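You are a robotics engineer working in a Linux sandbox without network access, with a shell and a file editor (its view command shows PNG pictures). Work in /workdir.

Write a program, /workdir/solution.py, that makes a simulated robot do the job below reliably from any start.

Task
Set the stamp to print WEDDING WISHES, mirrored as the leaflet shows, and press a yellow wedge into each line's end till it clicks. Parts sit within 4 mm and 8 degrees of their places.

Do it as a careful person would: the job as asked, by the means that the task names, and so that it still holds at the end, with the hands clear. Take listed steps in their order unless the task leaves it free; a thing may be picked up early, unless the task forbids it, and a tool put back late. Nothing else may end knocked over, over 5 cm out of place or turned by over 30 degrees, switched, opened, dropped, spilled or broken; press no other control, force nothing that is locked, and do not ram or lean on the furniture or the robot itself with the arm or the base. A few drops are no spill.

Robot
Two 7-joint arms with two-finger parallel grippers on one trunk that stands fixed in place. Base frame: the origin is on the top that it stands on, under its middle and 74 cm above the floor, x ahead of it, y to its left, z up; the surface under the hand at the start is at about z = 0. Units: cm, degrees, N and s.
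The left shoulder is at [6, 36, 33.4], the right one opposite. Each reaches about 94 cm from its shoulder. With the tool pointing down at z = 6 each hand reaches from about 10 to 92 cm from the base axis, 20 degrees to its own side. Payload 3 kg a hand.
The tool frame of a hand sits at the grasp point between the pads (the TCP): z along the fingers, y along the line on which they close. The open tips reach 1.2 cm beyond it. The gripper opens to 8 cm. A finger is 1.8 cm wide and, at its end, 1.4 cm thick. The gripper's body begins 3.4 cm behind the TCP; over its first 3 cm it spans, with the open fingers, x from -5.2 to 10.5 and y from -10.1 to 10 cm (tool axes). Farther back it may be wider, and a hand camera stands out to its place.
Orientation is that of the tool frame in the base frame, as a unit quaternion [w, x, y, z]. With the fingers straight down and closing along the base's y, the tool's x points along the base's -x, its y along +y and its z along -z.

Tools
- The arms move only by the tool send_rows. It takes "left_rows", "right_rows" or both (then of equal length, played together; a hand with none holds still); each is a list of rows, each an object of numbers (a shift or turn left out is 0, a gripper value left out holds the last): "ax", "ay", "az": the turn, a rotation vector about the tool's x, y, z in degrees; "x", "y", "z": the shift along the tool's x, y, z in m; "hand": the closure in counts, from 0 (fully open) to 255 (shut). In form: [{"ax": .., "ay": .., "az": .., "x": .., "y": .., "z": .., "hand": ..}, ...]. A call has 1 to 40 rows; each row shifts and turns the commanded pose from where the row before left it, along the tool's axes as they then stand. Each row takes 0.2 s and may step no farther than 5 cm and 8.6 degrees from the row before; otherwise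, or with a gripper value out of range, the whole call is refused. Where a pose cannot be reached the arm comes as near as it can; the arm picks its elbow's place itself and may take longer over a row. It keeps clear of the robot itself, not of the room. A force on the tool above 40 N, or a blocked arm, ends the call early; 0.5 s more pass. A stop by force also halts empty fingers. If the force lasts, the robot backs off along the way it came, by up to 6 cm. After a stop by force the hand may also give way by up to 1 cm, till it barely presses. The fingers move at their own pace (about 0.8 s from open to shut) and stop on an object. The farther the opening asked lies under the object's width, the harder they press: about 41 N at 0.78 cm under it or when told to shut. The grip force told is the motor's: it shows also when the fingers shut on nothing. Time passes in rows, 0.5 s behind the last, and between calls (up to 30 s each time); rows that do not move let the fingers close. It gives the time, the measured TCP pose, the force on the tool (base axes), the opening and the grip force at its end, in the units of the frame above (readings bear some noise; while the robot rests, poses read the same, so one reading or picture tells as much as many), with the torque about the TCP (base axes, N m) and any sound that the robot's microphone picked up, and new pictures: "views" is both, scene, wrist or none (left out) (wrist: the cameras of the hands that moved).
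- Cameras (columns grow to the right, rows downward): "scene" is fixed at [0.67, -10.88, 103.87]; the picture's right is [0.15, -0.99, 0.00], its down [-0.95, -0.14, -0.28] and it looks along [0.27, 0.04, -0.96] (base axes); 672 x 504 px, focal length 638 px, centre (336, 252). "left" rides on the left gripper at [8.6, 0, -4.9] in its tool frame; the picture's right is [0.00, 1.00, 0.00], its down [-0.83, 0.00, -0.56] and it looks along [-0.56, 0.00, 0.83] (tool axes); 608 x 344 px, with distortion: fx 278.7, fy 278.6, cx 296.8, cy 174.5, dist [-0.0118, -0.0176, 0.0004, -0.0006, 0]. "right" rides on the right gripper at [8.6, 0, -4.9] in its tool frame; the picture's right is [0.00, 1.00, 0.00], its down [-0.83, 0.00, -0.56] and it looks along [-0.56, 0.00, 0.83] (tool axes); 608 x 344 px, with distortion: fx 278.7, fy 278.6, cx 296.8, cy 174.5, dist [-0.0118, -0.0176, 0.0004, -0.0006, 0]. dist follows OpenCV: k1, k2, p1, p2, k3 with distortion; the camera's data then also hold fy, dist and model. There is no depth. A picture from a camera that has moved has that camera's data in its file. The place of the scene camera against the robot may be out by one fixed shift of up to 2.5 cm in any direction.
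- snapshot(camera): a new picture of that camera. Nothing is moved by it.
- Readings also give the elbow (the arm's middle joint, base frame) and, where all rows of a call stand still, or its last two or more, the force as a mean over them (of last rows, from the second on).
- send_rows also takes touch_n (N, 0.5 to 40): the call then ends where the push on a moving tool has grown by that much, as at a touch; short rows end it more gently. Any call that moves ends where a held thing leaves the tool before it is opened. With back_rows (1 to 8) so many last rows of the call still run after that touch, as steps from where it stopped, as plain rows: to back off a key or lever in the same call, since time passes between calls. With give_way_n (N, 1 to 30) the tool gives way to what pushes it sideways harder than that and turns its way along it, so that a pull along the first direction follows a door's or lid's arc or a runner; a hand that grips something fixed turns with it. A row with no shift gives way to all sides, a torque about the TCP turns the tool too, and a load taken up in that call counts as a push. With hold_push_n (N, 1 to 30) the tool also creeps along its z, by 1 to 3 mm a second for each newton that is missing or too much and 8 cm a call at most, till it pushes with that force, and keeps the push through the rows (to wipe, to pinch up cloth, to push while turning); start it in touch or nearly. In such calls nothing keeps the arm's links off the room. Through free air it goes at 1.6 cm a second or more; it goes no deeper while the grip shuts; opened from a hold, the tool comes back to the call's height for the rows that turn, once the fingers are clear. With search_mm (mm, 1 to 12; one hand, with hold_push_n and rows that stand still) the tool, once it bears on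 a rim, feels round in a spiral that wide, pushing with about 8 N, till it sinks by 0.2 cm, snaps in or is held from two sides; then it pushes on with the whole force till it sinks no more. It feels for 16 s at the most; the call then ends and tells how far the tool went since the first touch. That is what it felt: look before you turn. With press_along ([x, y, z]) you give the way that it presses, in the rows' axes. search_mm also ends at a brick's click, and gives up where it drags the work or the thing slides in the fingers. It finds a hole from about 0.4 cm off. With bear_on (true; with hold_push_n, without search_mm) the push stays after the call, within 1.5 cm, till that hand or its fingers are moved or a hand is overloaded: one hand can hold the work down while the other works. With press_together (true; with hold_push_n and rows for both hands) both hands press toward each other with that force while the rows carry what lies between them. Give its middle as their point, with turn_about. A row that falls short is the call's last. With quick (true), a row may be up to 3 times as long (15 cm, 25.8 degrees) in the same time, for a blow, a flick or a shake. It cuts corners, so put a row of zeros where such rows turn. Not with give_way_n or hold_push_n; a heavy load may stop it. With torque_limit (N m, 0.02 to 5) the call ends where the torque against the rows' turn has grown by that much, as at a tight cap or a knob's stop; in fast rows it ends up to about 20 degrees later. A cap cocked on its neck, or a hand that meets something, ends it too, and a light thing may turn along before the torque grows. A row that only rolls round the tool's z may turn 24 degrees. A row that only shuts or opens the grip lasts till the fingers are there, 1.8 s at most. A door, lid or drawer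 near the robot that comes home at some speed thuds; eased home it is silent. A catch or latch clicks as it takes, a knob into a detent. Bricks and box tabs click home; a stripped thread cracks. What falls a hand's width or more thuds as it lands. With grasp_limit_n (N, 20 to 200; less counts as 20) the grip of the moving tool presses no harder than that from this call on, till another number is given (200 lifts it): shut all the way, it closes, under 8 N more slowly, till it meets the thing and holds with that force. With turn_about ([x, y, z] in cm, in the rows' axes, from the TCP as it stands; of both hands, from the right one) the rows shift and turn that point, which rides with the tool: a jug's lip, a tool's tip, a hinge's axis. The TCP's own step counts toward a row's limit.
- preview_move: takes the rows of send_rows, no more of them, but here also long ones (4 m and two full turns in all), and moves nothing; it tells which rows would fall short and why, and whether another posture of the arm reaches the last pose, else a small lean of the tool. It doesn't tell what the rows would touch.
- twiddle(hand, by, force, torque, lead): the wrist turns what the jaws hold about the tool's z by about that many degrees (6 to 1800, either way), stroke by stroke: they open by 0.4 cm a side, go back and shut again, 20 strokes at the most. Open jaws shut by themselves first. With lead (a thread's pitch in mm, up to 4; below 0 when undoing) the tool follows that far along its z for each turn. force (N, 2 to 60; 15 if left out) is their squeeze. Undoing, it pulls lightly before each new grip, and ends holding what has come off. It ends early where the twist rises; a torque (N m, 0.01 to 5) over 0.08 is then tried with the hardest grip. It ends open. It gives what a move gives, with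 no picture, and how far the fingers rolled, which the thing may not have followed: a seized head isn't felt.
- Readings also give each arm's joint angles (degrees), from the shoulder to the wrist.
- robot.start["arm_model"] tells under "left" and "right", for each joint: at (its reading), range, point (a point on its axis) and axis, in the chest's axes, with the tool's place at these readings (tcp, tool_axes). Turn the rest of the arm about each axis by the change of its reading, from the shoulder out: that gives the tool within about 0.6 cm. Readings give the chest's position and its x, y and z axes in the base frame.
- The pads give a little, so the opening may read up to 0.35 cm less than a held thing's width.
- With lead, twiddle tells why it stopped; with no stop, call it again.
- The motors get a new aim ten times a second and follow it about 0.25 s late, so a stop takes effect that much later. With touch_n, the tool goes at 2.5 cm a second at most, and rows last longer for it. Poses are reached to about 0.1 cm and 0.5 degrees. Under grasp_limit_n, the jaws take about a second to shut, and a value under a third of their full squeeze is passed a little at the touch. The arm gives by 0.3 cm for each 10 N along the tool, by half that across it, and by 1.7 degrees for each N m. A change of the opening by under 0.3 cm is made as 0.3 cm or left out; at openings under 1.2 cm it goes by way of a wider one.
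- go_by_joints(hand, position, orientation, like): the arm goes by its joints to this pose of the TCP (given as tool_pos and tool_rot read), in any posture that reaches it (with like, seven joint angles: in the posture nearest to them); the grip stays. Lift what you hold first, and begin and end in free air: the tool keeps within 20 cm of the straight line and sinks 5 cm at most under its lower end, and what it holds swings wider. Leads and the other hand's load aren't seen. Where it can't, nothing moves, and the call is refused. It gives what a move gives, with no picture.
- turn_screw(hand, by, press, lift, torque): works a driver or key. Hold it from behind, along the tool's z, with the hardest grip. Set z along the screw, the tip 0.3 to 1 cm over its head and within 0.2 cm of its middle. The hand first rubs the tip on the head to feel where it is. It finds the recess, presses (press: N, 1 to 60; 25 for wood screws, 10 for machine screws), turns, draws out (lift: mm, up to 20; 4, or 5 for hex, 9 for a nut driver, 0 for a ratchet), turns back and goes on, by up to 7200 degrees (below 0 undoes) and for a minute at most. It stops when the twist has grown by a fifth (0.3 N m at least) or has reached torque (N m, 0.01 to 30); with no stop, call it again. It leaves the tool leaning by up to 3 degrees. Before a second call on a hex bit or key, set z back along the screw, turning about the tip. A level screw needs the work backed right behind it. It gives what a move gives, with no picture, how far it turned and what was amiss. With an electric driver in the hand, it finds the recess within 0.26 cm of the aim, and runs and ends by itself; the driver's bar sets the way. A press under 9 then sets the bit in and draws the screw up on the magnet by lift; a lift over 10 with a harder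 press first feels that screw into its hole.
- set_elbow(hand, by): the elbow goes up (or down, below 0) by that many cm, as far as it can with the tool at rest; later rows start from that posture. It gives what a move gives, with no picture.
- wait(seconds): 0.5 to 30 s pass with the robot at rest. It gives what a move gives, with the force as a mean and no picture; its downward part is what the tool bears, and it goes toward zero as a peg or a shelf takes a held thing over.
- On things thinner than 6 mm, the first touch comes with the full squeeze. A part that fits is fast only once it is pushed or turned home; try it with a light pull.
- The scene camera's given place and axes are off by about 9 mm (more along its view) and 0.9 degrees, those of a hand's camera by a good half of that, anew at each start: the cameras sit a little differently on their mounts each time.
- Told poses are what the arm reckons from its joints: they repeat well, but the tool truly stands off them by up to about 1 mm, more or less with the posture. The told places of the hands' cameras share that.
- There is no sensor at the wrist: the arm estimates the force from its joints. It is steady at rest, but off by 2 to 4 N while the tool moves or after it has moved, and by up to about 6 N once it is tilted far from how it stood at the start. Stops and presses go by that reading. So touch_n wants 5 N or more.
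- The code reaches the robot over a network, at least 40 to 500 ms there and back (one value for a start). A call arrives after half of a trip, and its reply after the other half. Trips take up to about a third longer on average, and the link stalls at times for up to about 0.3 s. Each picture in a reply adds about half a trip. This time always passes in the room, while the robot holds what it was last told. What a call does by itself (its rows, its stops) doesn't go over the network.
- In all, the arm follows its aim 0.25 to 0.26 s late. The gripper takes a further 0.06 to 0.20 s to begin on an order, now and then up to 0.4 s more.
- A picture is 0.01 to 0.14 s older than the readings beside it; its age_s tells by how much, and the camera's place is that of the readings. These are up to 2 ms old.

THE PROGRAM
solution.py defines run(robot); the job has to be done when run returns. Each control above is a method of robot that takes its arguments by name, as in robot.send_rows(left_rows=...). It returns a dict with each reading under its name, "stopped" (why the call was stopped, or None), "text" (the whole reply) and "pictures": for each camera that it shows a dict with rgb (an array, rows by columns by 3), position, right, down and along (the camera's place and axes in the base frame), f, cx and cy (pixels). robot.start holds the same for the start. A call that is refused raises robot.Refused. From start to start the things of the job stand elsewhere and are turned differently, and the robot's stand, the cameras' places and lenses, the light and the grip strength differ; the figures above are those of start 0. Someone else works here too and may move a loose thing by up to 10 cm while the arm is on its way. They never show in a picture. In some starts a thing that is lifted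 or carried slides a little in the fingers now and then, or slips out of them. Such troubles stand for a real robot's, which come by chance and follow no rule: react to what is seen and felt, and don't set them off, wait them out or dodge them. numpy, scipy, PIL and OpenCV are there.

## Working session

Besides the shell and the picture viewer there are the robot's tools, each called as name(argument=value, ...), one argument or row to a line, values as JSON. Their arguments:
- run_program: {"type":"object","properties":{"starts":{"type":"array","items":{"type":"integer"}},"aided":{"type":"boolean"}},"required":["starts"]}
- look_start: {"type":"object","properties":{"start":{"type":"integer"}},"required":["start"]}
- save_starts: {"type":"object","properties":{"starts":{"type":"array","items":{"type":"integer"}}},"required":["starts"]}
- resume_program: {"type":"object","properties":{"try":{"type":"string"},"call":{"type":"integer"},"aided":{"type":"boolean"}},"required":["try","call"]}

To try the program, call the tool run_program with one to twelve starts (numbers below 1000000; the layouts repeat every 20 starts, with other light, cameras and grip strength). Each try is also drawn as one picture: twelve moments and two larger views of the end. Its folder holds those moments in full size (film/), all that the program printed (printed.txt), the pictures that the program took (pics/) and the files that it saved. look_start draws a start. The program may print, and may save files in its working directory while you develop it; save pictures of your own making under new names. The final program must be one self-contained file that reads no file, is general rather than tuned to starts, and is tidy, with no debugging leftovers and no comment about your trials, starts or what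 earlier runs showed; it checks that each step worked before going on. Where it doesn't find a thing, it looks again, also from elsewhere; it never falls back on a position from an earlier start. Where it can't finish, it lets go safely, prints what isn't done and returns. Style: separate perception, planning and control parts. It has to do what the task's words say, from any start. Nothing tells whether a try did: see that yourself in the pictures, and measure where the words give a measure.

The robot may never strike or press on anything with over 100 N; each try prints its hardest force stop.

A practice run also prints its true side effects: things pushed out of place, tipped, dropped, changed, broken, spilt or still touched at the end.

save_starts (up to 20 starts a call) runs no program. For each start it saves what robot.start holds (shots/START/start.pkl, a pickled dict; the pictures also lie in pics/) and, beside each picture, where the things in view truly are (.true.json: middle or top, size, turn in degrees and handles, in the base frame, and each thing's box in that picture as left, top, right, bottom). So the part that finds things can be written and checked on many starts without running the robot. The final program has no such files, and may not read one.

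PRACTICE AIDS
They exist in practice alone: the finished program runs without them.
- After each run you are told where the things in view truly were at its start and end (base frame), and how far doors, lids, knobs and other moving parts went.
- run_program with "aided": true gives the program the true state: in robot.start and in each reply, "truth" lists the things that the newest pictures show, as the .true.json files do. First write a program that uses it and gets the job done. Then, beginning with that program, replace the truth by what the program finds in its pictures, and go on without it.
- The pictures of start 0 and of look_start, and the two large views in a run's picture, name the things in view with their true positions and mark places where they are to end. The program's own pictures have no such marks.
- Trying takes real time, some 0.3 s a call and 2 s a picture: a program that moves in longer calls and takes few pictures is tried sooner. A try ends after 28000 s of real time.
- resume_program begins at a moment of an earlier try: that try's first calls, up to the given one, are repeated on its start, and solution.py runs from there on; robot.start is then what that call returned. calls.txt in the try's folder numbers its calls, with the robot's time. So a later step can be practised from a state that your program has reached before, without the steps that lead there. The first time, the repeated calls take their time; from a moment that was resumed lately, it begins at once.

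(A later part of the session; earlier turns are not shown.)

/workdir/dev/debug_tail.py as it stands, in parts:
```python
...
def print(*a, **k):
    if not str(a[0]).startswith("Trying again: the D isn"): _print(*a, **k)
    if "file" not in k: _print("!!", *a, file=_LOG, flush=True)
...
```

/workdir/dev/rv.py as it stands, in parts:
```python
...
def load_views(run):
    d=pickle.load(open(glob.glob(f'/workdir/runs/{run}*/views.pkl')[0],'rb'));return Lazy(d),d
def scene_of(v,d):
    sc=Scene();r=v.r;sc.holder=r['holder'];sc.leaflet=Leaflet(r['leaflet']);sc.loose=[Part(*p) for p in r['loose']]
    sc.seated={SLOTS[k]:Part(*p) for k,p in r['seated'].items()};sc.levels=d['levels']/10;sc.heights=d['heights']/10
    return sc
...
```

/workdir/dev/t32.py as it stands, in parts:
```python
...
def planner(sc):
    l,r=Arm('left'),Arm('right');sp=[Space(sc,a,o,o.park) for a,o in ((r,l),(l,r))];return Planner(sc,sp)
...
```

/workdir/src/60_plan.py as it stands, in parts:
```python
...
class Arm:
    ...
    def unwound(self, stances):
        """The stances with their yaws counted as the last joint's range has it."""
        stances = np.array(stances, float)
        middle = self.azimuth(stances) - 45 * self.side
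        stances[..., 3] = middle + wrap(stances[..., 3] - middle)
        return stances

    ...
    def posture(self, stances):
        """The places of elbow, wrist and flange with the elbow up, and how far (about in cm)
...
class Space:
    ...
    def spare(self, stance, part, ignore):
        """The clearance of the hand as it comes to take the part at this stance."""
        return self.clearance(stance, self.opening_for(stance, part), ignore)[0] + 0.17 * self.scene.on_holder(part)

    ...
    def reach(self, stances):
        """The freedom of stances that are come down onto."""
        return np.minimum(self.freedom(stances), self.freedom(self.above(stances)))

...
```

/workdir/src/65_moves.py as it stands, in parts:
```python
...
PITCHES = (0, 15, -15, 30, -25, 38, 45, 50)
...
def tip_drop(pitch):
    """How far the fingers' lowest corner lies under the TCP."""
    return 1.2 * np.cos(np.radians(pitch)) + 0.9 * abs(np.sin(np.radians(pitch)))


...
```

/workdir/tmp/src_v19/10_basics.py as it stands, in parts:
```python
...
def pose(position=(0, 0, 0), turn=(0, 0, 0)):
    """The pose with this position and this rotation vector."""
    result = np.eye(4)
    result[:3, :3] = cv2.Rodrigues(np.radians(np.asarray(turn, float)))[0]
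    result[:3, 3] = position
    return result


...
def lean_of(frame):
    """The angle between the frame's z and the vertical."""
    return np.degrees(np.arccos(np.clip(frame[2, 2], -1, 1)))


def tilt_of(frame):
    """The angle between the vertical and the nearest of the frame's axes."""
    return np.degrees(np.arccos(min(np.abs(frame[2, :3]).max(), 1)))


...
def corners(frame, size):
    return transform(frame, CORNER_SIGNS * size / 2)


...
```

```bash
cd /workdir && cat src/60_plan*.py src/65_moves*.py
```

```text
# =====================================================================================
# Planning
# =====================================================================================
# A stance is a tool pose whose closing line is level, as (x, y, z, yaw, pitch). At pitch 0 the
# fingers point down; above 0 the wrist leans toward the yaw, and the camera rises.

CAMERA_PLACE = np.array([8.6, 0, -4.9])
CAMERA_TILT = 34.0
APPROACH = 4.5  # the hand comes straight down onto a thing from at least this far above
FINGER_PLAY, TIGHT_PLAY = 0.8, 0.5  # it opens this much wider than a part; less so on the holder
SHELF_EDGE, SHELF_HEIGHT, BACK_WALL, SIDE_WALLS = 45.0, 59.0, 68.0, 70.0
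HAND_BOXES = (((-2.2, -10.1, -6), (2.2, 10.1, -3.4)), ((-3.3, -10.3, -11), (3.3, 10.3, -6)),
              ((-5.3, -2.7, -8.5), (-3, 2.7, -3.9)), ((6.3, -2.5, -9), (12, 2.5, -4.9)))


def tool_poses(stances):
    stances = np.asarray(stances, float)
    yaw, pitch = np.radians(stances[..., 3:4]), np.radians(stances[..., 4:5])
    out = np.concatenate([np.cos(yaw), np.sin(yaw), 0 * yaw], -1)
    columns = (np.sin(pitch) * UP - np.cos(pitch) * out, np.cross(UP, out),
               -np.cos(pitch) * UP - np.sin(pitch) * out, stances[..., :3])
    tools = np.tile(np.eye(4), (*stances.shape[:-1], 1, 1))
    tools[..., :3, :] = np.stack(columns, -1)
    return tools


def effort(start, goal):
    """The length of the way between stances, with three degrees counting as a cm."""
    change = np.subtract(goal, start)
    return np.linalg.norm(change[..., :3], axis=-1) + np.linalg.norm(change[..., 3:], axis=-1) / 3


def stances_between(start, goal, step=3.0, turn=7.5):
    change = np.subtract(goal, start)
    count = max(1, np.linalg.norm(change[:3]) / step, np.linalg.norm(change[3:]) / turn)
    return np.linspace(start, goal, int(np.ceil(count)) + 1)[1:]


WRIST_POINTS = [5 * heading(angle) - z * UP for angle in range(0, 360, 45) for z in np.linspace(13, 29.5, 5)]
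HAND_POINTS = np.vstack([lattice(*box, 2.2) for box in HAND_BOXES] + WRIST_POINTS)
FINGER_POINTS = np.vstack([lattice((-0.9, 0, -0.9), (0.9, 1.5, 1.2), 0.55),
                           lattice((-1.1, 0, -3.4), (1.1, 2.8, -0.9), 1.4)])


def finger_points(opening):
    finger = FINGER_POINTS + [0, opening / 2, 0]
    return np.vstack([finger, finger * [1, -1, 1]])


class Arm:
    """One arm as the planner knows it: what it reaches, and where its links are."""
    UPPER_ARM, FOREARM, FOREARM_BEND, WRIST_OFFSET, HAND_LENGTH = 32.66, 39.28, 12.1, 8.8, 20.7

    def __init__(self, name):
        self.name, self.side = name, 1 if name == "left" else -1
        self.shoulder = np.array([6.0, 36.0 * self.side, 33.4])
        self.park = np.array([30.0, 56.0 * self.side, 38.0, 40.0 * self.side, 0.0])

    def azimuth(self, points):
        return np.degrees(np.arctan2(points[..., 1] - self.shoulder[1], points[..., 0] - self.shoulder[0]))

    def unwound(self, stances):
        """The stances with their yaws counted as the last joint's range has it."""
        stances = np.array(stances, float)
        middle = self.azimuth(stances) - 45 * self.side
        stances[..., 3] = middle + wrap(stances[..., 3] - middle)
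        return stances

    def stance_of(self, tool):
        angles = np.arctan2([-tool[0, 1], tool[2, 0]], [tool[1, 1], -tool[2, 2]])
        return self.unwound([*tool[:3, 3], *np.degrees(angles)])

    def posture(self, stances):
        """The places of elbow, wrist and flange with the elbow up, and how far (about in cm)
        the arm stays from its limits."""
        def dot(a, b):
            return np.sum(a * b, -1, keepdims=True)

        x, y, z, position = np.moveaxis(tool_poses(stances)[..., :3, :], -1, 0)
        flange = position - self.HAND_LENGTH * z
        forearm = outward = unit((flange - self.shoulder) * [1, 1, 0])
        for _ in range(4):
            offset = unit(forearm - dot(forearm, z) * z)
            offset *= np.where(dot(offset, outward) < 0, -1, 1)
            wrist = flange - self.WRIST_OFFSET * offset
            span = np.linalg.norm(wrist - self.shoulder, axis=-1, keepdims=True)
            line = (wrist - self.shoulder) / span
            above = unit(UP - dot(UP, line) * line)
            along = (self.UPPER_ARM ** 2 - self.FOREARM ** 2 + span ** 2) / (2 * span)
            rise = np.sqrt(np.maximum(self.UPPER_ARM ** 2 - along ** 2, 0))
            dip = np.arctan2(rise, span - along) + np.radians(self.FOREARM_BEND)
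            forearm = np.cos(dip) * line - np.sin(dip) * above
        bend = np.degrees(np.arctan2(dot(forearm, offset), dot(forearm, z)))[..., 0]
        rough = stances[..., 3] - self.azimuth(flange)
        twist = np.degrees(np.arctan2(-dot(offset, y), -dot(offset, x)))[..., 0]
        twist = self.side * (rough + wrap(twist - rough))
        ease = np.min([span[..., 0] - 22.5, 69 - span[..., 0], (bend - 9) / 3,
                       (139 - np.abs(twist + 45)) / 5, 10 * dot(offset, outward)[..., 0] - 3], 0)
        return self.shoulder + along * line + rise * above, wrist, flange, ease

    def column_distance(self, points):
        radius = np.interp(points[..., 2], (5, 14), (8.0, 6.3))
        return rod_distance(points, self.shoulder * [1, 1, 0], self.shoulder) - radius

    def rods(self, stance):
        """The arm at this stance as rods (start, end, radius), with some room round it."""
        elbow, wrist, flange, _ = self.posture(stance)
        tool, across = tool_poses(stance), 7 * heading(self.azimuth(flange) + 90)
        return ((self.shoulder - across, self.shoulder + across, 7.5), (self.shoulder, elbow, 8.0),
                (elbow, wrist, 9.5), (wrist, flange, 9.5), (flange, tool[:3, 3], 6.5),
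                (*transform(tool, [(0, -7, -7), (0, 7, -7)]), 6.5),
                (*transform(tool, [(0, 0, -7), (9, 0, -7)]), 5.5))


class Space:
    """Where an arm may go in the scene, while the other arm rests at a stance."""

    def __init__(self, scene, arm, other, other_stance):
        self.scene, self.arm, self.other = scene, arm, other
        self.rods = other.rods(other_stance)

    def room(self, points):
        """Distances from the leaflet, the walls, the shelf, the camera's mast and the other arm."""
        x, y, z = np.moveaxis(points, -1, 0)
        mast = np.hypot(x - 6, y) - np.where(z < 10, 6.5, 3.5)
        return np.min([self.scene.leaflet.distance(points) - 0.5, BACK_WALL - x, SIDE_WALLS - np.abs(y), mast,
                       np.maximum(SHELF_EDGE - x, SHELF_HEIGHT - z), self.other.column_distance(points)]
                      + [rod_distance(points, start, end) - radius for start, end, radius in self.rods], 0)

    def freedom(self, stances):
        """For each stance, by how much it keeps off the arm's limits and all that is tall."""
        stances = np.atleast_2d(stances)
        elbow, wrist, _, margins = self.arm.posture(stances)
        near = margins > -3
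        hand = self.placed(stances[near], np.vstack([HAND_POINTS, finger_points(3.0)[::12]]))
        forearm = np.moveaxis(np.linspace(elbow[near], wrist[near], 6), 0, 1)
        margins[near] = np.min([margins[near], (self.room(forearm) - 7.5).min(1),
                                np.minimum(self.room(hand), self.arm.column_distance(hand)).min(1) - 1.0], 0)
        return margins

    def clearance(self, stances, opening, ignore=()):
        """For each stance, by how much the hand keeps off all that lies on the table."""
        stances, fingers = np.atleast_2d(stances), finger_points(opening)
        points = self.placed(stances, np.vstack([fingers, HAND_POINTS]))
        low = points[..., 2] < 8
        spare = points[low][:, 2] - self.scene.height_at(points[low])
        for part in self.scene.parts():
            if part not in ignore and np.linalg.norm(stances[:, :3] - part.pose[:3, 3], axis=1).min() < 15:
                spare = np.minimum(spare, box_distance(points[low], part.pose, part.size))
        margins = np.full(low.shape, 5.0)
        margins[low] = spare
        return (margins - np.where(np.arange(low.shape[1]) < len(fingers), 0.25, 0.7)).min(1)

    def opening_for(self, stance, part):
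        """How wide the fingers open to take the part at this stance."""
        span = np.abs(tool_poses(stance)[:3, 1] @ part.pose[:3, :3]) @ part.size
        return span + (TIGHT_PLAY if self.scene.on_holder(part) else FINGER_PLAY)

    def spare(self, stance, part, ignore):
        """The clearance of the hand as it comes to take the part at this stance."""
        return self.clearance(stance, self.opening_for(stance, part), ignore)[0] + 0.17 * self.scene.on_holder(part)

    @staticmethod
    def placed(stances, points):
        tools = tool_poses(stances)
        return points @ tools[:, :3, :3].transpose(0, 2, 1) + tools[:, None, :3, 3]

    def above(self, stances):
        """The stances from which the hand comes down onto these."""
        tops = [part.pose[2, 3] + 1.5 for part in self.scene.loose]
        raised = np.array(stances, float)
        raised[..., 2] = np.maximum(raised[..., 2] + APPROACH, max(tops + [CLOTH_HEIGHT]) + 3.6)
        return raised

    def reach(self, stances):
        """The freedom of stances that are come down onto."""
        return np.minimum(self.freedom(stances), self.freedom(self.above(stances)))

    def route(self, start, goal):
        """The corners of a free way from start to goal, the goal included, or None."""
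        least = min(0.0, self.freedom(start)[0] - 0.1)

        def free(a, b):
            return self.freedom(stances_between(a, b, 3.0, 12.0)).min() >= least

        if free(start, goal):
            return [goal]
        height = max(min(start[2], goal[2]), self.above(np.zeros(5))[2])
        turns = [(yaw, pitch) for yaw in np.linspace(start[3], goal[3], 3) for pitch in {0.0, start[4], goal[4]}]
        hubs = np.array([(*place, *turn) for place in lattice((22, -48, height), (43, 48, height + 7), 7)
                         for turn in turns])
        hubs = hubs[np.argsort(effort(start, hubs) + effort(hubs, goal))][:600]
        firsts, lasts = [], []
        for hub in hubs[self.freedom(hubs) > 0.5][:120]:
            there, on = free(start, hub), free(hub, goal)
            if there and on:
                return [hub, goal]
            firsts, lasts = firsts + [hub] * int(there), lasts + [hub] * int(on)
        pairs = itertools.product(firsts[::4], lasts[::4])
        return next(([first, last, goal] for first, last in pairs if free(first, last)), None)

    def vantage(self, target, yaw, slant, distance, leeway=60):
        """A free stance from which the camera looks at the target about as asked: with this yaw
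        (give or take the leeway), so many degrees off the vertical, from this distance. Or None."""
        changes = np.array(list(itertools.product(range(-leeway, leeway + 1, 15), (0, 10, 20, -10), (0, 3, -3))))
        changes = changes[np.argsort(np.abs(changes) @ [1, 2.5, 6], kind="stable")]
        yaws, slants, distances = (changes + [yaw, slant, distance]).T
        stances = np.c_[np.zeros((len(yaws), 3)), yaws, CAMERA_TILT - slants]
        along = pose(turn=(0, -CAMERA_TILT, 0))[:3, 2]
        stances[:, :3] = target - np.einsum("nij,nj->ni", tool_poses(stances)[:, :3, :3],
                                            CAMERA_PLACE + distances[:, None] * along)
        stances = self.arm.unwound(stances[stances[:, 2] >= self.above(np.zeros(5))[2]])
        return next(iter(stances[self.freedom(stances) > 0]), None)


# ---- Which part to take next, how, and where to put it ----

PITCHES = (0, 15, -15, 30, -25, 38, 45, 50)
TIPPING = {45: -25, -25: 45}  # a part that is taken and let go at these pitches drops onto its next face
BLOCK_GRIP, WEDGE_GRIP = (-0.25, 0, 1.37), (-0.4, 0, 1.45)  # the TCP in the frame of a part to be seated


@dataclass
class Move:
    """Taking a part at one stance, and letting it go at another: in its slot, or on the table."""
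    space: Space
    part: Part
    held: Part  # the part in the tool frame
    take: np.ndarray
    put: np.ndarray
    seats: bool = False


def held_at(stance, part):
    """The part in the tool frame, once the fingers have shut on it at this stance."""
    return Part(part.kind, squared(inverse(tool_poses(stance)) @ part.pose, np.array([0, 1, 0])))


def width_of(held):
    """The width between the fingers of a part that is given in the tool frame."""
    return float(held.size[np.argmax(np.abs(held.pose[1, :3]))])


def landing(held, pitch):
    """How a part that is given in the tool frame is turned when the hand has this pitch."""
    return tool_poses([0, 0, 0, 0, pitch]) @ held.pose


def flat_pitch(held):
    """The hand's pitch at which the held part has a face turned straight down."""
    return min(range(min(PITCHES), max(PITCHES) + 1), key=lambda pitch: tilt_of(landing(held, pitch)))


def tip_drop(pitch):
    """How far the fingers' lowest corner lies under the TCP."""
    return 1.2 * np.cos(np.radians(pitch)) + 0.9 * abs(np.sin(np.radians(pitch)))


class Planner:
    def __init__(self, scene, spaces):
        self.scene, self.spaces = scene, spaces

    def moves(self, slot):
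        """The moves that bring a part to this slot or nearer to it, the best first."""
        for part in filter(self.scene.on_holder, self.scene.loose):
            yield from self.shifts(part)
        parts = sorted((part for part in self.scene.loose if part.kind == slot.kind),
                       key=lambda part: round(lean_of(part.pose) / 90))
        rated = [option for part in parts if part.upright for option in self.seatings(part, slot, [part])]
        yield from (move for _, move in sorted(rated, key=lambda option: -option[0]))
        for part in parts:
            yield from self.shifts(part, tip=True)
            yield from self.shifts(part, lambda then: self.leads_on(then, slot, [part]))
        for part in parts:
            yield from self.shifts(part, lambda then: gap(then.pose, self.scene.holder)
                                   < gap(part.pose, self.scene.holder) - 5)
        for part in parts:
            yield from self.clearings(part, [part])
        for part in parts:  # as a last resort, the fingers feel their way down beside a rim
            yield from self.shifts(part, least=-TRAY_RIM)

    def lead(self, slot):
        """How far behind its place a part is to come down, well clear of the one before it."""
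        if slot.kind == WEDGE:
            return 0.7
        lags = [known.pose[0, 3] - part.pose[0, 3] for known, part in self.scene.seated.items()
                if gap(known.pose, slot.pose) < 2]
        return 0.7 + max(lags + [0]) / 2

    @staticmethod
    def overrun(slot):
        """How far beyond its place a block is slid: the last of a line pushes the line together."""
        return 0.3 if SLOTS[SLOTS.index(slot) + 1].pose[1, 3] != slot.pose[1, 3] else 0.0

    def seatings(self, part, slot, ignore):
        """The moves that take an upright part straight to its slot, as (rating, move)."""
        options = []
        turns = (0, 180) if part.kind in REVERSIBLE else (0,)
        for space, flip in itertools.product(self.spaces, (0, 180)):
            grip = tool_poses([*(WEDGE_GRIP if part.kind == WEDGE else BLOCK_GRIP), flip, 0])
            put = space.arm.stance_of(self.scene.holder @ slot.pose @ grip)
            takes = [space.arm.stance_of(flat_pose(part.pose[:3, 3], yaw_of(part.pose) + turn) @ grip)
                     for turn in turns]
            reach = space.reach([put] + takes)
            for take, ease in zip(takes, np.minimum(reach[1:], reach[0])):
                if ease > 0 and space.spare(take, part, ignore) > 0:
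                    move = Move(space, part, Part(part.kind, inverse(grip)), take, put, seats=True)
                    options.append((min(ease, 3) - effort(take, put) / 100, move))
        return options

    def leads_on(self, part, slot, ignore):
        """Whether a part that lay at this pose could be seated or tipped from there."""
        if part.upright:
            return any(move.space.reach(move.take)[0] > 0.7 for _, move in self.seatings(part, slot, ignore))
        return bool(self.tipping_takes(part, ignore))

    def takes(self, part, pitches, ignore, back=0.0, least=0.0):
        """The ways to take the part across either of its level axes, as (space, stance), the best
        first. The TCP lies by back toward the wrist's side, and the least clearance is as given."""
        level, top = np.sort(corners(part.pose, part.size)[:, 2])[[0, -1]]
        axis = part.pose[:3, np.argmin(np.abs(part.pose[2, :3]))]
        yaws, options = np.degrees(np.arctan2(axis[1], axis[0])) + np.arange(0, 360, 90), []
        stances = [(*(part.pose[:3, 3] + back * np.sign(pitch) * heading(yaw))[:2], tips + tip_drop(pitch), yaw, pitch)
                   for tips in np.linspace(level + 0.55, top - 0.68, 3) for pitch in pitches for yaw in yaws]
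        for space in self.spaces:
            for take, ease in zip(space.arm.unwound(stances), space.reach(space.arm.unwound(stances))):
                spare = space.spare(take, part, ignore) if ease > 0 else -np.inf
                askew = np.degrees(np.arccos(min(np.abs(tool_poses(take)[:3, 1] @ part.pose[:3, :3]).max(), 1)))
                if spare > least:
                    cost = askew / 3 + abs(take[4]) / 10 + 3 * take[2] - min(ease, 3) - 10 * min(spare, 0)
                    options.append((cost, space, take))
        return [option[1:] for option in sorted(options, key=lambda option: option[0])]

    def tipping_takes(self, part, ignore):
        """The ways to take a lying part from which it can be turned a quarter nearer to upright."""
        lying = lean_of(part.pose) > 60 and tilt_of(part.pose) < 8
        takes = self.takes(part, TIPPING, ignore, back=0.55) if lying else []
        return [(space, take) for space, take in takes
                if lean_of(landing(held_at(take, part), TIPPING[take[4]])) < lean_of(part.pose) - 55]

    def shifts(self, part, wanted=lambda then: True, tip=False, least=0.0):
        """The moves that set a part down on a plain spot, so that it then lies as wanted.
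        Those that leave it nearest to upright come first."""
        takes = self.tipping_takes(part, [part]) if tip else self.takes(part, PITCHES, [part], least=least)
        options = [(space, take, held_at(take, part)) for space, take in takes[:8]]
        options = [(space, take, held, TIPPING[take[4]] if tip else flat_pitch(held)) for space, take, held in options]
        for space, take, held, pitch in sorted(options, key=lambda option: round(lean_of(landing(*option[2:])) / 90)):
            put = self.resting_stance(space, held, pitch, take, wanted, [part])
            if put is not None:
                yield Move(space, part, held, take, put)

    def clearings(self, part, waiting):
        """The moves that take other parts out of the way of the hand that is to take this one."""
        loose, options = self.scene.loose, []
        for space, take in self.takes(part, PITCHES, loose):
            options.append([other for other in loose if other is not part
                            and space.spare(take, part, [p for p in loose if p is not other]) <= 0])
        for other in dict.fromkeys(itertools.chain(*sorted(options, key=len))):
            if other not in waiting:
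                yield from self.shifts(other, lambda then: gap(then.pose, part.pose) > 13)
                yield from self.clearings(other, waiting + [other]) if len(waiting) < 3 else ()

    def resting_stance(self, space, held, pitch, near, wanted=lambda then: True, ignore=()):
        """A stance at this pitch that sets the held part on a plain spot, as wanted. Or None."""
        drop = corners(landing(held, pitch), held.size)[:, 2].min()
        stances = space.arm.unwound([(*spot[:2], spot[2] - drop, yaw, pitch)
                                     for spot in self.plain_spots(ignore) for yaw in range(0, 360, 30)])
        stances = stances[space.arm.posture(stances)[3] > 1.0]
        costs = effort(near, stances) / 3 + np.linalg.norm(stances[:, :2] - (33, 0), axis=1)
        stances = stances[np.argsort(costs)]
        for first in range(0, min(len(stances), 300), 30):
            batch = stances[first:first + 30]
            for put in batch[space.reach(batch) > 0.5]:
                then = Part(held.kind, settled(tool_poses(put) @ held.pose, held.size, put[2] + drop))
                if space.clearance(put, width_of(held) + FINGER_PLAY, ignore)[0] > 0 and wanted(then):
                    return put
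        return None

    def plain_spots(self, ignore):
        """Level places with no rim, cloth, holder or part near them; only a little off the ignored parts."""
        spots = lattice((16, -48, 0), (46, 48, 0), 3)
        spots[:, 2] = self.scene.level_at(spots)
        around = spots[:, None] + lattice((-3, -3, 0), (3, 3, 0), 1)
        plain = np.abs(self.scene.height_at(around) - spots[:, 2:]).max(1) < 0.1
        plain &= self.scene.from_holder(spots) > 4
        for part in self.scene.loose:
            plain &= np.linalg.norm(spots[:, :2] - part.pose[:2, 3], axis=1) > (2 if part in ignore else 6)
        return spots[plain]
```

View /workdir/runs/021_start407/film.png

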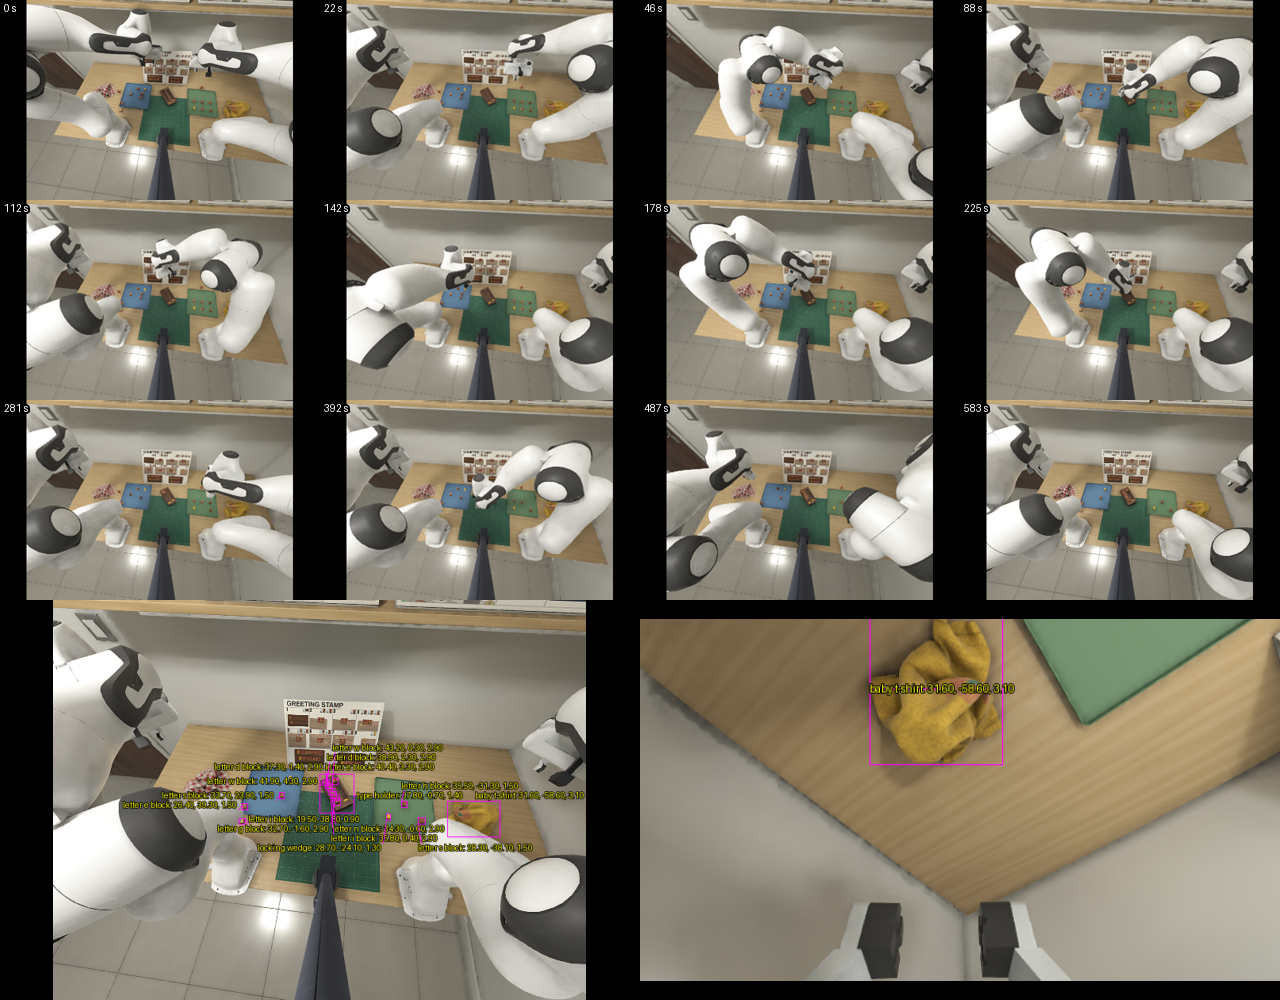

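```bash
cd /workdir && grep -v "locate_seated" runs/021_start407/log.txt | grep -v "^      #" | head -120 | cut -c1-420 | grep -v "view[0-9]* \(left\|right\) held" | head -70; cat dev/rv.py dev/t32.py | head -60
```

```text
  = find_holder (view0, view1, view2, view3, view4, view5, view6, view7) [37.62, -1.42, -0.0] yaw 33.5 lean 0.0 [0.1s]
> calibrate 
  = calibrate (view8, view9, view10, view11, view12) [37.72, -0.83, 0.0] yaw 33.2 lean 0.0 [0.3s]
> calibrate 
  = calibrate (view13, view14, view15, view16, view17) [37.64, -0.85, 0.0] yaw 33.6 lean 0.0 [0.2s]
  = merge_sightings (D[35.23, -38.29, 1.5] turn[-0.0, -0.0, -91.0] s0.99, S[28.22, -38.13, 1.5] turn[0.0, 0.0, 98.4] s0.98, W[51.12, -31.98, 1.1] turn[0.0, 0.0, 142.6] s0.98, H[35.37, -31.27, 1.5] turn[0.0, 0.0, 85.4] s0.98, W[28.38, -31.12, 1.5] turn[0.0, 0.0, -87.9] s0.98, N[35.54, -24.26, 1.5] turn[0.0, 0.0, 92.8] s0.97, D[35.24, -38.22, 1.5] turn[-0.0, -0.0, -91.8] s0.99, S[28.24, -38.07, 1.5] turn[0.0, 0.0, 97.7
> search 
> inspect 
  = track_holder  True [0.0s]
  = inspect  (view21, ()) [0.1s]
> examine_spots  (view18, view19, view20, view21) False 0.11
> examine_spots  (view18, view19, view20, view21) True 0.11
> inspect 
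  = track_holder  True [0.0s]
  = inspect  (view34, ()) [0.1s]
> examine_spots  (view22, view23, view24, view25, view26, view27, view28, view29, view30, view31, view32, view33, view34) False 0.11
> examine  view30 [20.0, 37.61, 1.0] I
  = identify_stray (view30, view35, view36, view37, view38) I[19.53, 38.88, 0.82] turn[123.4, 8.1, -123.4] s0.83 [1.4s]
> examine_spots  (view22, view23, view24, view25, view26, view27, view28, view29, view30, view31, view32, view33, view34) True 0.11
  = choose  left W[28.53, -31.07, 1.5] turn[0.0, 0.0, -86.9] s0.99 [28.52, -30.82, 2.87, -86.9, 0.0] > [41.5, 4.11, 4.27, 33.22, 0.0] seats=True [0.0s]
> take  left W[28.53, -31.07, 1.5] turn[0.0, 0.0, -86.9] s0.99 [28.52, -30.82, 2.87, -86.9, 0.0] > [41.5, 4.11, 4.27, 33.22, 0.0] seats=True
  = locate_loose view39 W[28.51, -31.05, 1.5] turn[0.0, 0.0, -87.6] s0.98 [0.0s]
> seat  W[6.12, 2.06, 2.9] turn[0.0, 0.0, 0.0] s0.00
  = track_holder  True [0.0s]
  = locate_held view40 W[-0.27, 0.08, 1.37] turn[-0.0, -180.0, 0.0] s0.98 [0.1s]
> insert  W[6.12, 2.06, 2.9] turn[0.0, 0.0, 0.0] s0.00 0.70
  = track_holder  True [0.0s]
  = choose  right E[37.67, 23.56, 1.5] turn[-0.0, -0.0, -114.4] s0.99 [37.67, 23.56, 2.15, 155.6, 0.0] > [31.0, 6.0, 1.75, 150.0, 0.0] seats=False [0.2s]
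> take  right E[37.67, 23.56, 1.5] turn[-0.0, -0.0, -114.4] s0.99 [37.67, 23.56, 2.15, 155.6, 0.0] > [31.0, 6.0, 1.75, 150.0, 0.0] seats=False
  = locate_loose view42 None [0.0s]
!! Trying again: the E isn't where it was
  = choose  right E[38.08, 29.89, 1.5] turn[-0.0, -0.0, -107.0] s0.98 [38.15, 30.13, 2.87, 73.03, 0.0] > [40.07, 3.17, 4.27, 213.07, 0.0] seats=True [0.0s]
> take  right E[38.08, 29.89, 1.5] turn[-0.0, -0.0, -107.0] s0.98 [38.15, 30.13, 2.87, 73.03, 0.0] > [40.07, 3.17, 4.27, 213.07, 0.0] seats=True
  = locate_loose view43 E[38.13, 29.84, 1.5] turn[-0.0, -0.0, -107.7] s0.99 [0.0s]
> seat  E[4.32, 2.06, 2.9] turn[0.0, 0.0, 0.0] s0.00
  = track_holder  True [0.0s]
  = locate_held view44 E[0.24, -0.07, 1.36] turn[-180.0, 0.0, 0.0] s0.99 [0.0s]
> insert  E[4.32, 2.06, 2.9] turn[0.0, 0.0, 0.0] s0.00 0.73
  = track_holder  True [0.0s]
  = choose  left D[38.13, 46.12, 1.1] turn[0.0, 0.0, 169.7] s0.99 [38.13, 46.12, 1.94, -10.28, 15.0] > [31.0, 6.0, 1.94, 0.0, 15.0] seats=False [0.1s]
> take  left D[38.13, 46.12, 1.1] turn[0.0, 0.0, 169.7] s0.99 [38.13, 46.12, 1.94, -10.28, 15.0] > [31.0, 6.0, 1.94, 0.0, 15.0] seats=False
  = locate_loose view46 D[38.13, 46.12, 1.1] turn[0.0, 0.0, 169.2] s0.99 [0.0s]
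> set_down  [31.0, 6.0, 1.94, 0.0, 15.0]
  = choose  right D[30.89, 5.99, 1.1] turn[0.0, -0.0, -180.0] s0.00 [31.14, 5.99, 2.47, 180.03, 0.0] > [38.52, 2.16, 4.27, 33.34, 0.0] seats=True [0.4s]
> take  right D[30.89, 5.99, 1.1] turn[0.0, -0.0, -180.0] s0.00 [31.14, 5.99, 2.47, 180.03, 0.0] > [38.52, 2.16, 4.27, 33.34, 0.0] seats=True
  = locate_loose view47 D[30.87, 6.05, 1.1] turn[-0.0, -0.0, -179.3] s0.99 [0.0s]
> seat  D[2.53, 2.06, 2.9] turn[0.0, 0.0, 0.0] s0.00
  = track_holder  True [0.0s]
  = locate_held view48 D[-0.23, 0.12, 1.51] turn[-0.0, 180.0, 0.0] s0.96 [0.0s]
> insert  D[2.53, 2.06, 2.9] turn[0.0, 0.0, 0.0] s0.00 0.73
  = track_holder  True [0.0s]
  = choose  right D[35.24, -38.22, 1.5] turn[-0.0, -0.0, -91.8] s0.99 [35.24, -38.22, 2.34, -1.76, 15.0] > [31.0, 6.0, 1.94, 0.0, 15.0] seats=False [0.1s]
> take  right D[35.24, -38.22, 1.5] turn[-0.0, -0.0, -91.8] s0.99 [35.24, -38.22, 2.34, -1.76, 15.0] > [31.0, 6.0, 1.94, 0.0, 15.0] seats=False
  = locate_loose view50 D[35.27, -38.24, 1.5] turn[-0.0, -0.0, -91.7] s0.98 [0.0s]
> set_down  [31.0, 6.0, 1.94, 0.0, 15.0]
  = choose  right D[30.95, 5.95, 1.1] turn[-0.0, -0.0, -90.4] s0.00 [30.95, 6.2, 2.47, 89.63, 0.0] > [36.98, 1.15, 4.27, 213.37, 0.0] seats=True [0.0s]
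> take  right D[30.95, 5.95, 1.1] turn[-0.0, -0.0, -90.4] s0.00 [30.95, 6.2, 2.47, 89.63, 0.0] > [36.98, 1.15, 4.27, 213.37, 0.0] seats=True
  = locate_loose view51 D[30.91, 5.95, 1.1] turn[0.0, 0.0, -89.8] s0.99 [0.0s]
> seat  D[0.73, 2.06, 2.9] turn[0.0, 0.0, 0.0] s0.00
  = track_holder  True [0.0s]
  = locate_held view52 D[0.2, -0.05, 1.32] turn[180.0, -0.0, 0.0] s0.96 [0.0s]
> insert  D[0.73, 2.06, 2.9] turn[0.0, 0.0, 0.0] s0.00 0.73
  = track_holder  True [0.0s]
  = choose  right I[35.94, 33.98, 1.5] turn[0.0, 0.0, 13.6] s0.99 [35.7, 33.92, 2.87, 193.59, 0.0] > [35.48, 0.19, 4.27, 213.36, 0.0] seats=True [0.0s]
> take  right I[35.94, 33.98, 1.5] turn[0.0, 0.0, 13.6] s0.99 [35.7, 33.92, 2.87, 193.59, 0.0] > [35.48, 0.19, 4.27, 213.36, 0.0] seats=True
from off import *
import copy,functools
class Lazy:
    def __init__(s,d): s.d=d;s.L={};s.get=functools.lru_cache(24)(s.make)
    def __len__(s): return len(s.d['views'])
    def __getitem__(s,k):
        if isinstance(k,slice): return [s.get(i) for i in range(len(s))[k]]
        return s.get(range(len(s))[k])
    def make(s,n):
        r=s.d['views'][n];p=dict(r['pic']);p['rgb']=cv2.imdecode(p['rgb'],1)
        if r['hand'] not in s.L: s.L[r['hand']]=Lens(p)
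        l=copy.copy(s.L[r['hand']]);l.correction=r['corr'];l.floor=r['floor']
        v=View(p,l,r['told'],r['opening']);v.raw=p['rgb'];v.r=r;v.n=n;v.hand=r['hand']
        v.heldpart=Part(*r['held']) if r['held'] else None
        if v.heldpart: v.held=corners(v.heldpart.pose,v.heldpart.size+.3)
        return v
def load_views(run):
    d=pickle.load(open(glob.glob(f'/workdir/runs/{run}*/views.pkl')[0],'rb'));return Lazy(d),d
def scene_of(v,d):
    sc=Scene();r=v.r;sc.holder=r['holder'];sc.leaflet=Leaflet(r['leaflet']);sc.loose=[Part(*p) for p in r['loose']]
    sc.seated={SLOTS[k]:Part(*p) for k,p in r['seated'].items()};sc.levels=d['levels']/10;sc.heights=d['heights']/10
    return sc
if __name__=='__main__':
    V,d=load_views(sys.argv[1]);cols=int(sys.argv[2]);sc=float(sys.argv[3])
    tile([V[int(k)].raw for k in sys.argv[4:]],'/workdir/tmp/g.png',cols,sc)
from rv import *
def planner(sc):
    l,r=Arm('left'),Arm('right');sp=[Space(sc,a,o,o.park) for a,o in ((r,l),(l,r))];return Planner(sc,sp)
if __name__=='__main__':
  for run,k in (('012_start4','S'),('012_start5','I'),('012_start19','S')):
    V,d=load_views(run);sc=scene_of(V[-1],d);P=planner(sc)
    part=[p for p in sc.loose if p.kind==k][0];print(run,part.pose[:3,3],yaw_of(part.pose),[(p.kind) for p in sc.loose])
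    level=corners(part.pose,part.size)[:,2].min();yaw=yaw_of(part.pose)
    for sp in P.spaces:
        st=sp.arm.unwound([(*part.pose[:2,3],level+h,yaw+q,p) for h in (1.95,2.5) for p in PITCHES for q in (0,90,180,270)])
        e=sp.reach(st)
        for s,x in zip(st,e):
            if x>-1 and s[4] in (0,15,30): print('  ',sp.arm.name,s[2:].round(1),round(x,1),sp.clearance(s,width_of(held_at(s,part))+FINGER_PLAY,[part]).round(2))
  V,d=load_views('012_start19');v=V[44]
  tile([v.raw[130:344,170:430],V[45].raw[130:344,170:430]],'/workdir/tmp/g.png',2,2.3)
```

```bash
cd /workdir && grep -h "choose" runs/020_start227/log.txt runs/020_start327/log.txt | grep " I\[" | cut -c1-200; cat src/50_scene*.py
```

```text
  = choose  right I[35.93, 33.98, 1.5] turn[0.0, 0.0, 13.2] s0.99 [35.68, 33.92, 2.87, 13.18, 0.0] > [35.51, 0.12, 4.27, 32.97, 0.0] seats=True [0.0s]
  = choose  left I[19.51, 38.87, 0.94] turn[5.6, -89.9, 5.6] s0.71 [19.51, 38.87, 2.65, 7.11, 45.0] > [22.0, 3.0, 2.6, 0.0, 45.0] seats=False [0.3s]
  = choose  right I[22.12, 2.96, 0.9] turn[0.0, -90.0, 0.0] s0.00 [22.12, 2.96, 2.04, 0.04, 30.0] > [40.0, -12.0, 2.04, 30.0, 30.0] seats=False [2.4s]
  = choose  left I[40.05, -12.01, 0.9] turn[23.4, -87.8, 23.4] s0.00 [39.57, -12.29, 2.6, -150.14, 45.0] > [37.0, -12.0, 2.44, -180.0, -25.0] seats=False [0.1s]
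  = choose  left I[36.26, -11.96, 1.1] turn[0.0, 0.0, 0.5] s0.99 [36.01, -11.96, 2.47, 0.52, 0.0] > [41.45, -0.92, 4.27, 32.93, 0.0] seats=True [0.0s]
  = choose  right I[35.91, 33.92, 1.5] turn[0.0, 0.0, 13.4] s0.99 [35.67, 33.86, 2.87, 13.39, 0.0] > [35.47, 0.07, 4.27, 33.22, 0.0] seats=True [0.0s]
  = choose  left I[19.43, 38.86, 0.99] turn[5.8, -89.9, 5.8] s0.71 [19.43, 38.86, 2.7, 7.44, 45.0] > [22.0, 3.0, 2.6, 0.0, 45.0] seats=False [0.3s]
  = choose  right I[22.14, 2.97, 0.9] turn[0.0, -90.0, 0.0] s0.00 [22.14, 2.97, 2.04, 0.04, 30.0] > [40.0, -12.0, 2.04, 30.0, 30.0] seats=False [2.5s]
  = choose  left I[40.01, -11.97, 0.9] turn[23.6, -87.7, 23.6] s0.00 [39.53, -12.25, 2.6, -149.89, 45.0] > [37.0, -12.0, 2.44, -180.0, -25.0] seats=False [0.1s]
  = choose  left I[36.07, -11.96, 1.1] turn[0.0, 0.0, -0.5] s0.99 [35.82, -11.96, 2.47, -0.51, 0.0] > [41.5, -0.75, 4.27, 32.62, 0.0] seats=True [0.0s]
# ---- What the hands have to keep clear of ----

@dataclass
class Leaflet:
    """Its frame lies in the middle of its foot, with x pointing away from the robot."""
    frame: np.ndarray
    width: float = 42.0
    HEIGHT = 26.5
    LEAN = 26.8

    def distance(self, points):
        """Distances from the leaflet and the space under it."""
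        x, y, z = np.moveaxis(transform(inverse(self.frame), points), -1, 0)
        front = z * np.sin(np.radians(self.LEAN)) - x * np.cos(np.radians(self.LEAN))
        return np.maximum(np.maximum(front, np.abs(y) - self.width / 2), z - self.HEIGHT)


def find_leaflet(views):
    """Finds the line where the table's wood gives way to the leaflet's white foot, or None."""
    plan = Plan((34, -64), (68, 64), 0.2, 4)
    votes, count = 0, 0
    for view in views:
        image, seen = plan.draw(view, view.rgb + 10)
        red, green, blue = cv2.split(image + 1e-3)
        warmth = (red - blue) / (red + blue)
        white = (np.abs(warmth) < 0.13) & (np.abs(1 - (red + blue) / (2 * green)) < 0.07)
        foot = white & (np.roll(warmth, 5, 1) > warmth + 0.06)
        seen &= np.roll(seen, 5, 1)
        foot = cv2.dilate((foot & seen).astype(np.uint8), np.ones((1, 5), np.uint8))
        votes, count = votes + np.where(foot, 1.0, -0.3) * seen, count + seen
    votes = (votes / np.maximum(count, 1)).astype(np.float32)
    best, frame = 12.0 * plan.scale, None
    across = np.arange(-21 * plan.scale, 21 * plan.scale + 1)
    for yaw in range(-20, 21):
        kernel = np.zeros((len(across), 65), np.float32)
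        kernel[np.arange(len(across)), 32 - np.round(across * np.tan(np.radians(yaw))).astype(int)] = 1
        scores = cv2.filter2D(votes, -1, kernel, borderType=cv2.BORDER_CONSTANT)
        if scores.max() > best:
            best = scores.max()
            frame = flat_pose(plan.points[scores >= 0.97 * best].mean(0) - [0.5, 0, 0.2], yaw)
    return None if frame is None else Leaflet(frame)


def find_trays(views):
    """The poses of the blue and the green tray, as far as they show."""
    def blue(view):
        return (view.rgb[..., 2] > 1.1 * view.rgb[..., 1]).astype(np.float32)

    def light_green(view):
        red, green, blue = cv2.split(view.rgb)
        return ((green > 1.08 * red) & (green > 1.08 * blue) & (red > 0.8 * blue)).astype(np.float32)

    plan = Plan((2, -70), (66, 70), TRAY_RIM, 2)
    fits = [find_rectangle(plan, plan.blend(views, colour)[0], TRAY_SIZE[:2], np.arange(-44, 46, 2))
            for colour in (blue, light_green)]
    return [frame for frame, contrast in fits if contrast > 0.35]


def find_cloths(views, plan, leaflet):
    """Where on the plan a chequered napkin or a yellow rag lies."""
    def gaudy(view):
        return ((view.redness > 0.3) | (view.yellowness > 0.33)).astype(np.float32)

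    marked = (plan.blend(views, gaudy)[0] > 0.4) & (leaflet.distance(plan.points * [1, 1, 0]) > 1)
    disc = [cv2.getStructuringElement(cv2.MORPH_ELLIPSE, (int(cm * plan.scale) | 1,) * 2) for cm in (2.5, 6, 1.5)]
    joined = cv2.morphologyEx(marked.astype(np.uint8), cv2.MORPH_CLOSE, disc[0])
    _, labels = cv2.connectedComponents(joined)
    broad = np.unique(labels[cv2.erode(joined, disc[1], borderValue=0) > 0])
    return cv2.dilate(np.isin(labels, broad).astype(np.uint8), disc[2]) > 0


class Scene:
    """What is known of the table. Loose parts are in the base frame, seated ones in the holder's."""

    def __init__(self):
        self.leaflet = Leaflet(flat_pose((45, 0, 0), 0), 80)  # a wide berth till it has been seen
        self.holder = None
        self.loose, self.seated = [], {}
        self.plan = Plan((0, -80), (70, 80), 2.0, 4)
        self.levels = np.zeros(self.plan.points.shape[:2], np.float32)  # what a part would stand on
        self.heights = self.levels.copy()  # with the trays' rims and the cloths

    def map_table(self, views):
        self.levels[:], self.heights[:] = 0, 0
        for tray in find_trays(views):
            depth = box_distance(self.plan.points, tray, TRAY_SIZE)
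            self.levels[depth < 0] = self.heights[depth < 0] = TRAY_FLOOR
            self.heights[(depth > -1.3) & (depth < 0.6)] = TRAY_RIM
        cloths = find_cloths(views, self.plan, self.leaflet).astype(np.uint8)
        inside = cv2.distanceTransform(cloths, cv2.DIST_L2, 5) / self.plan.scale
        self.heights = np.maximum(self.heights, np.minimum(CLOTH_SLOPE * inside, CLOTH_HEIGHT))

    def look_up(self, grid, points):
        cells = np.rint((points[..., :2] - self.plan.low) * self.plan.scale).astype(int)
        return grid[cells[..., 1].clip(0, grid.shape[0] - 1), cells[..., 0].clip(0, grid.shape[1] - 1)]

    def from_holder(self, points):
        """Level distances from the holder's outline."""
        if self.holder is None:
            return np.full(np.shape(points)[:-1], np.inf)
        return box_distance(points, self.holder, HOLDER_SIZE * [1, 1, 99])

    def height_at(self, points):
        return np.maximum(self.look_up(self.heights, points), HOLDER_SIZE[2] * (self.from_holder(points) < 0.2))

    def level_at(self, points):
        """The height of the table or the tray."""
        return self.look_up(self.levels, points)

    def on_holder(self, part):
        return self.from_holder(part.pose[:3, 3]) < 1.0

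    def may_hold_part(self, point):
        return self.leaflet.distance(point * [1, 1, 0]) > 0.5 and self.look_up(self.heights, point) < TRAY_RIM + 0.1

    def add(self, part):
        """Takes in a loose part, in place of any that was thought to be there."""
        self.loose = [known for known in self.loose if gap(known.pose, part.pose) > 1.5] + [part]

    def missing(self):
        """The kinds of the parts whose places aren't known."""
        known = Counter(part.kind for part in self.loose + list(self.seated.values()))
        return list((Counter(slot.kind for slot in SLOTS) - known).elements())

    def wedges(self):
        """The slots that hold their wedges."""
        return [slot for slot in self.seated if slot.kind == WEDGE]

    def parts(self):
        """All known parts, in the base frame."""
        return self.loose + [part.carried_by(self.holder) for part in self.seated.values()]
```

```bash
cd /workdir/dev && cat off.py | head -30; cat > t60.py <<'E'
from t32 import *
for run in ('021_start407','020_start227','020_start327'):
    V,d=load_views(run)
    k=max(i for i,r in enumerate(d['views']) if any(p[0]=='I' and p[1][0,3]<20 for p in r['loose']))
    sc=scene_of(V[k],d);P=planner(sc)
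    part=[p for p in sc.loose if p.kind=='I' and p.pose[0,3]<20][0];print(run,k,part.pose[:3,3].round(2),tilt_of(part.pose),lean_of(part.pose),[(p.kind,p.pose[:2,3].round(1).tolist()) for p in sc.loose])
    level, top = np.sort(corners(part.pose, part.size)[:, 2])[[0, -1]]
    axis = part.pose[:3, np.argmin(np.abs(part.pose[2, :3]))]
    yaws=np.degrees(np.arctan2(axis[1], axis[0])) + np.arange(0, 360, 90)
    st=[(*part.pose[:2,3], tips + tip_drop(pitch), yaw, pitch) for tips in np.linspace(level + 0.55, top - 0.68, 3) for pitch in PITCHES for yaw in yaws]
    for sp in P.spaces:
        s=sp.arm.unwound(st);e=sp.reach(s)
        for a,x in zip(s,e):
            if x>-1.5: print('  ',sp.arm.name,a[2:].round(1),'reach',round(x,2),'post',sp.arm.posture(a)[3].round(2),'spare',sp.spare(a,part,[part]).round(2),sp.spare(a,part,sc.loose).round(2))
E
python3 t60.py
```

```text
import sys,glob,pickle,time
import numpy as np,cv2
G={'__name__':'sol'}
import types
S=types.ModuleType('sol');sys.modules['sol']=S
for f in sorted(glob.glob('/workdir/src/[0-9]*.py')): exec(compile(open(f).read(),f,'exec'),S.__dict__)
if not hasattr(S,'BEVEL'): S.BEVEL=np.zeros(3)
globals().update({k:v for k,v in S.__dict__.items() if not k.startswith('__')})
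def toolpose(r,h):
    q=r[h+'_tool_rot'];return pose(r[h+'_tool_pos'],Rotation.from_quat([*q[1:],q[0]]).as_rotvec(degrees=True))
def load(run):
    d=pickle.load(open(f'/workdir/runs/{run}/log.pkl','rb'));lens={};out=[]
    for k,h,r in d['log']:
        p=r['pictures'][h]
        if h not in lens: lens[h]=Lens(p)
        v=View(p,lens[h],toolpose(r,h),r[h+'_opening']);v.kind=k;v.hand=h;v.raw=p['rgb'];out.append(v)
    return out,d['truth']
RUNS=['008_start4']+[f'009_start{s}' for s in (5,7,15,17,22,26,28,34,43)]
def tholder(T):
    H=[t for t in T if t['name']=='type holder'][0];return flat_pose([*H['centre'][:2],0],H['yaw'])
def tile(ims,f,cols,scale=1):
    ims=[np.clip(i,0,255).astype(np.uint8) for i in ims]
    ims=[np.dstack([i]*3) if i.ndim==2 else i for i in ims]
    while len(ims)%cols: ims.append(ims[0]*0)
    im=np.vstack([np.hstack(ims[i:i+cols]) for i in range(0,len(ims),cols)])
    if scale!=1: im=cv2.resize(im,None,fx=scale,fy=scale,interpolation=cv2.INTER_AREA if scale<1 else cv2.INTER_CUBIC)
    cv2.imwrite(f,im[...,::-1])
021_start407 66 [19.53 38.88  0.82] 0.0 89.99999999999994 [('S', [33.7, 24.0]), ('E', [26.3, 39.4]), ('S', [28.2, -38.1]), ('H', [35.4, -31.3]), ('wedge', [28.6, -24.0]), ('wedge', [43.0, 21.6]), ('I', [19.5, 38.9])]
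   left [ 2.   7.5 45. ] reach 0.27 post 2.13 spare -1.2 -0.94
   left [ 1.9  7.5 50. ] reach 2.19 post 3.42 spare -1.52 -1.52
   left [ 2.2  7.5 45. ] reach 0.27 post 2.0 spare -1.2 -0.65
   left [ 2.2  7.5 50. ] reach 2.19 post 3.42 spare -1.24 -1.24
   left [ 2.5  7.5 45. ] reach 0.27 post 1.88 spare -1.2 -0.37
   left [ 2.5  7.5 50. ] reach 2.19 post 3.42 spare -1.23 -0.95
020_start227 75 [19.51 38.87  0.94] 1.2074182697257333e-06 89.99999999999993 [('S', [28.3, -38.2]), ('H', [35.4, -31.3]), ('S', [33.6, 24.0]), ('E', [37.7, 23.6]), ('wedge', [43.0, 21.6]), ('wedge', [28.7, -24.1]), ('I', [19.5, 38.9])]
   left [ 2.1  7.1 45. ] reach 0.25 post 2.05 spare -0.81 -0.81
   left [ 2.1  7.1 50. ] reach 2.17 post 3.42 spare -1.4 -1.4
   left [ 2.4  7.1 45. ] reach 0.25 post 1.93 spare -0.53 -0.53
   left [ 2.3  7.1 50. ] reach 2.17 post 3.42 spare -1.11 -1.11
   left [ 2.6  7.1 45. ] reach 0.25 post 1.81 spare -0.24 -0.24
   left [ 2.6  7.1 50. ] reach 2.17 post 3.42 spare -0.83 -0.83
020_start327 67 [19.43 38.86  0.99] 0.0 90.00000000000003 [('S', [33.5, 23.9]), ('E', [37.5, 23.5]), ('S', [28.3, -38.1]), ('H', [35.5, -31.3]), ('wedge', [42.9, 21.6]), ('wedge', [28.7, -24.1]), ('I', [19.4, 38.9])]
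   left [ 2.1  7.4 45. ] reach 0.17 post 1.95 spare -0.76 -0.76
   left [ 2.1  7.4 50. ] reach 2.09 post 3.42 spare -1.35 -1.35
   left [ 2.4  7.4 45. ] reach 0.17 post 1.83 spare -0.48 -0.48
   left [ 2.4  7.4 50. ] reach 2.09 post 3.42 spare -1.06 -1.06
   left [ 2.7  7.4 45. ] reach 0.17 post 1.72 spare -0.19 -0.19
   left [ 2.7  7.4 50. ] reach 2.09 post 3.42 spare -0.78 -0.78
```

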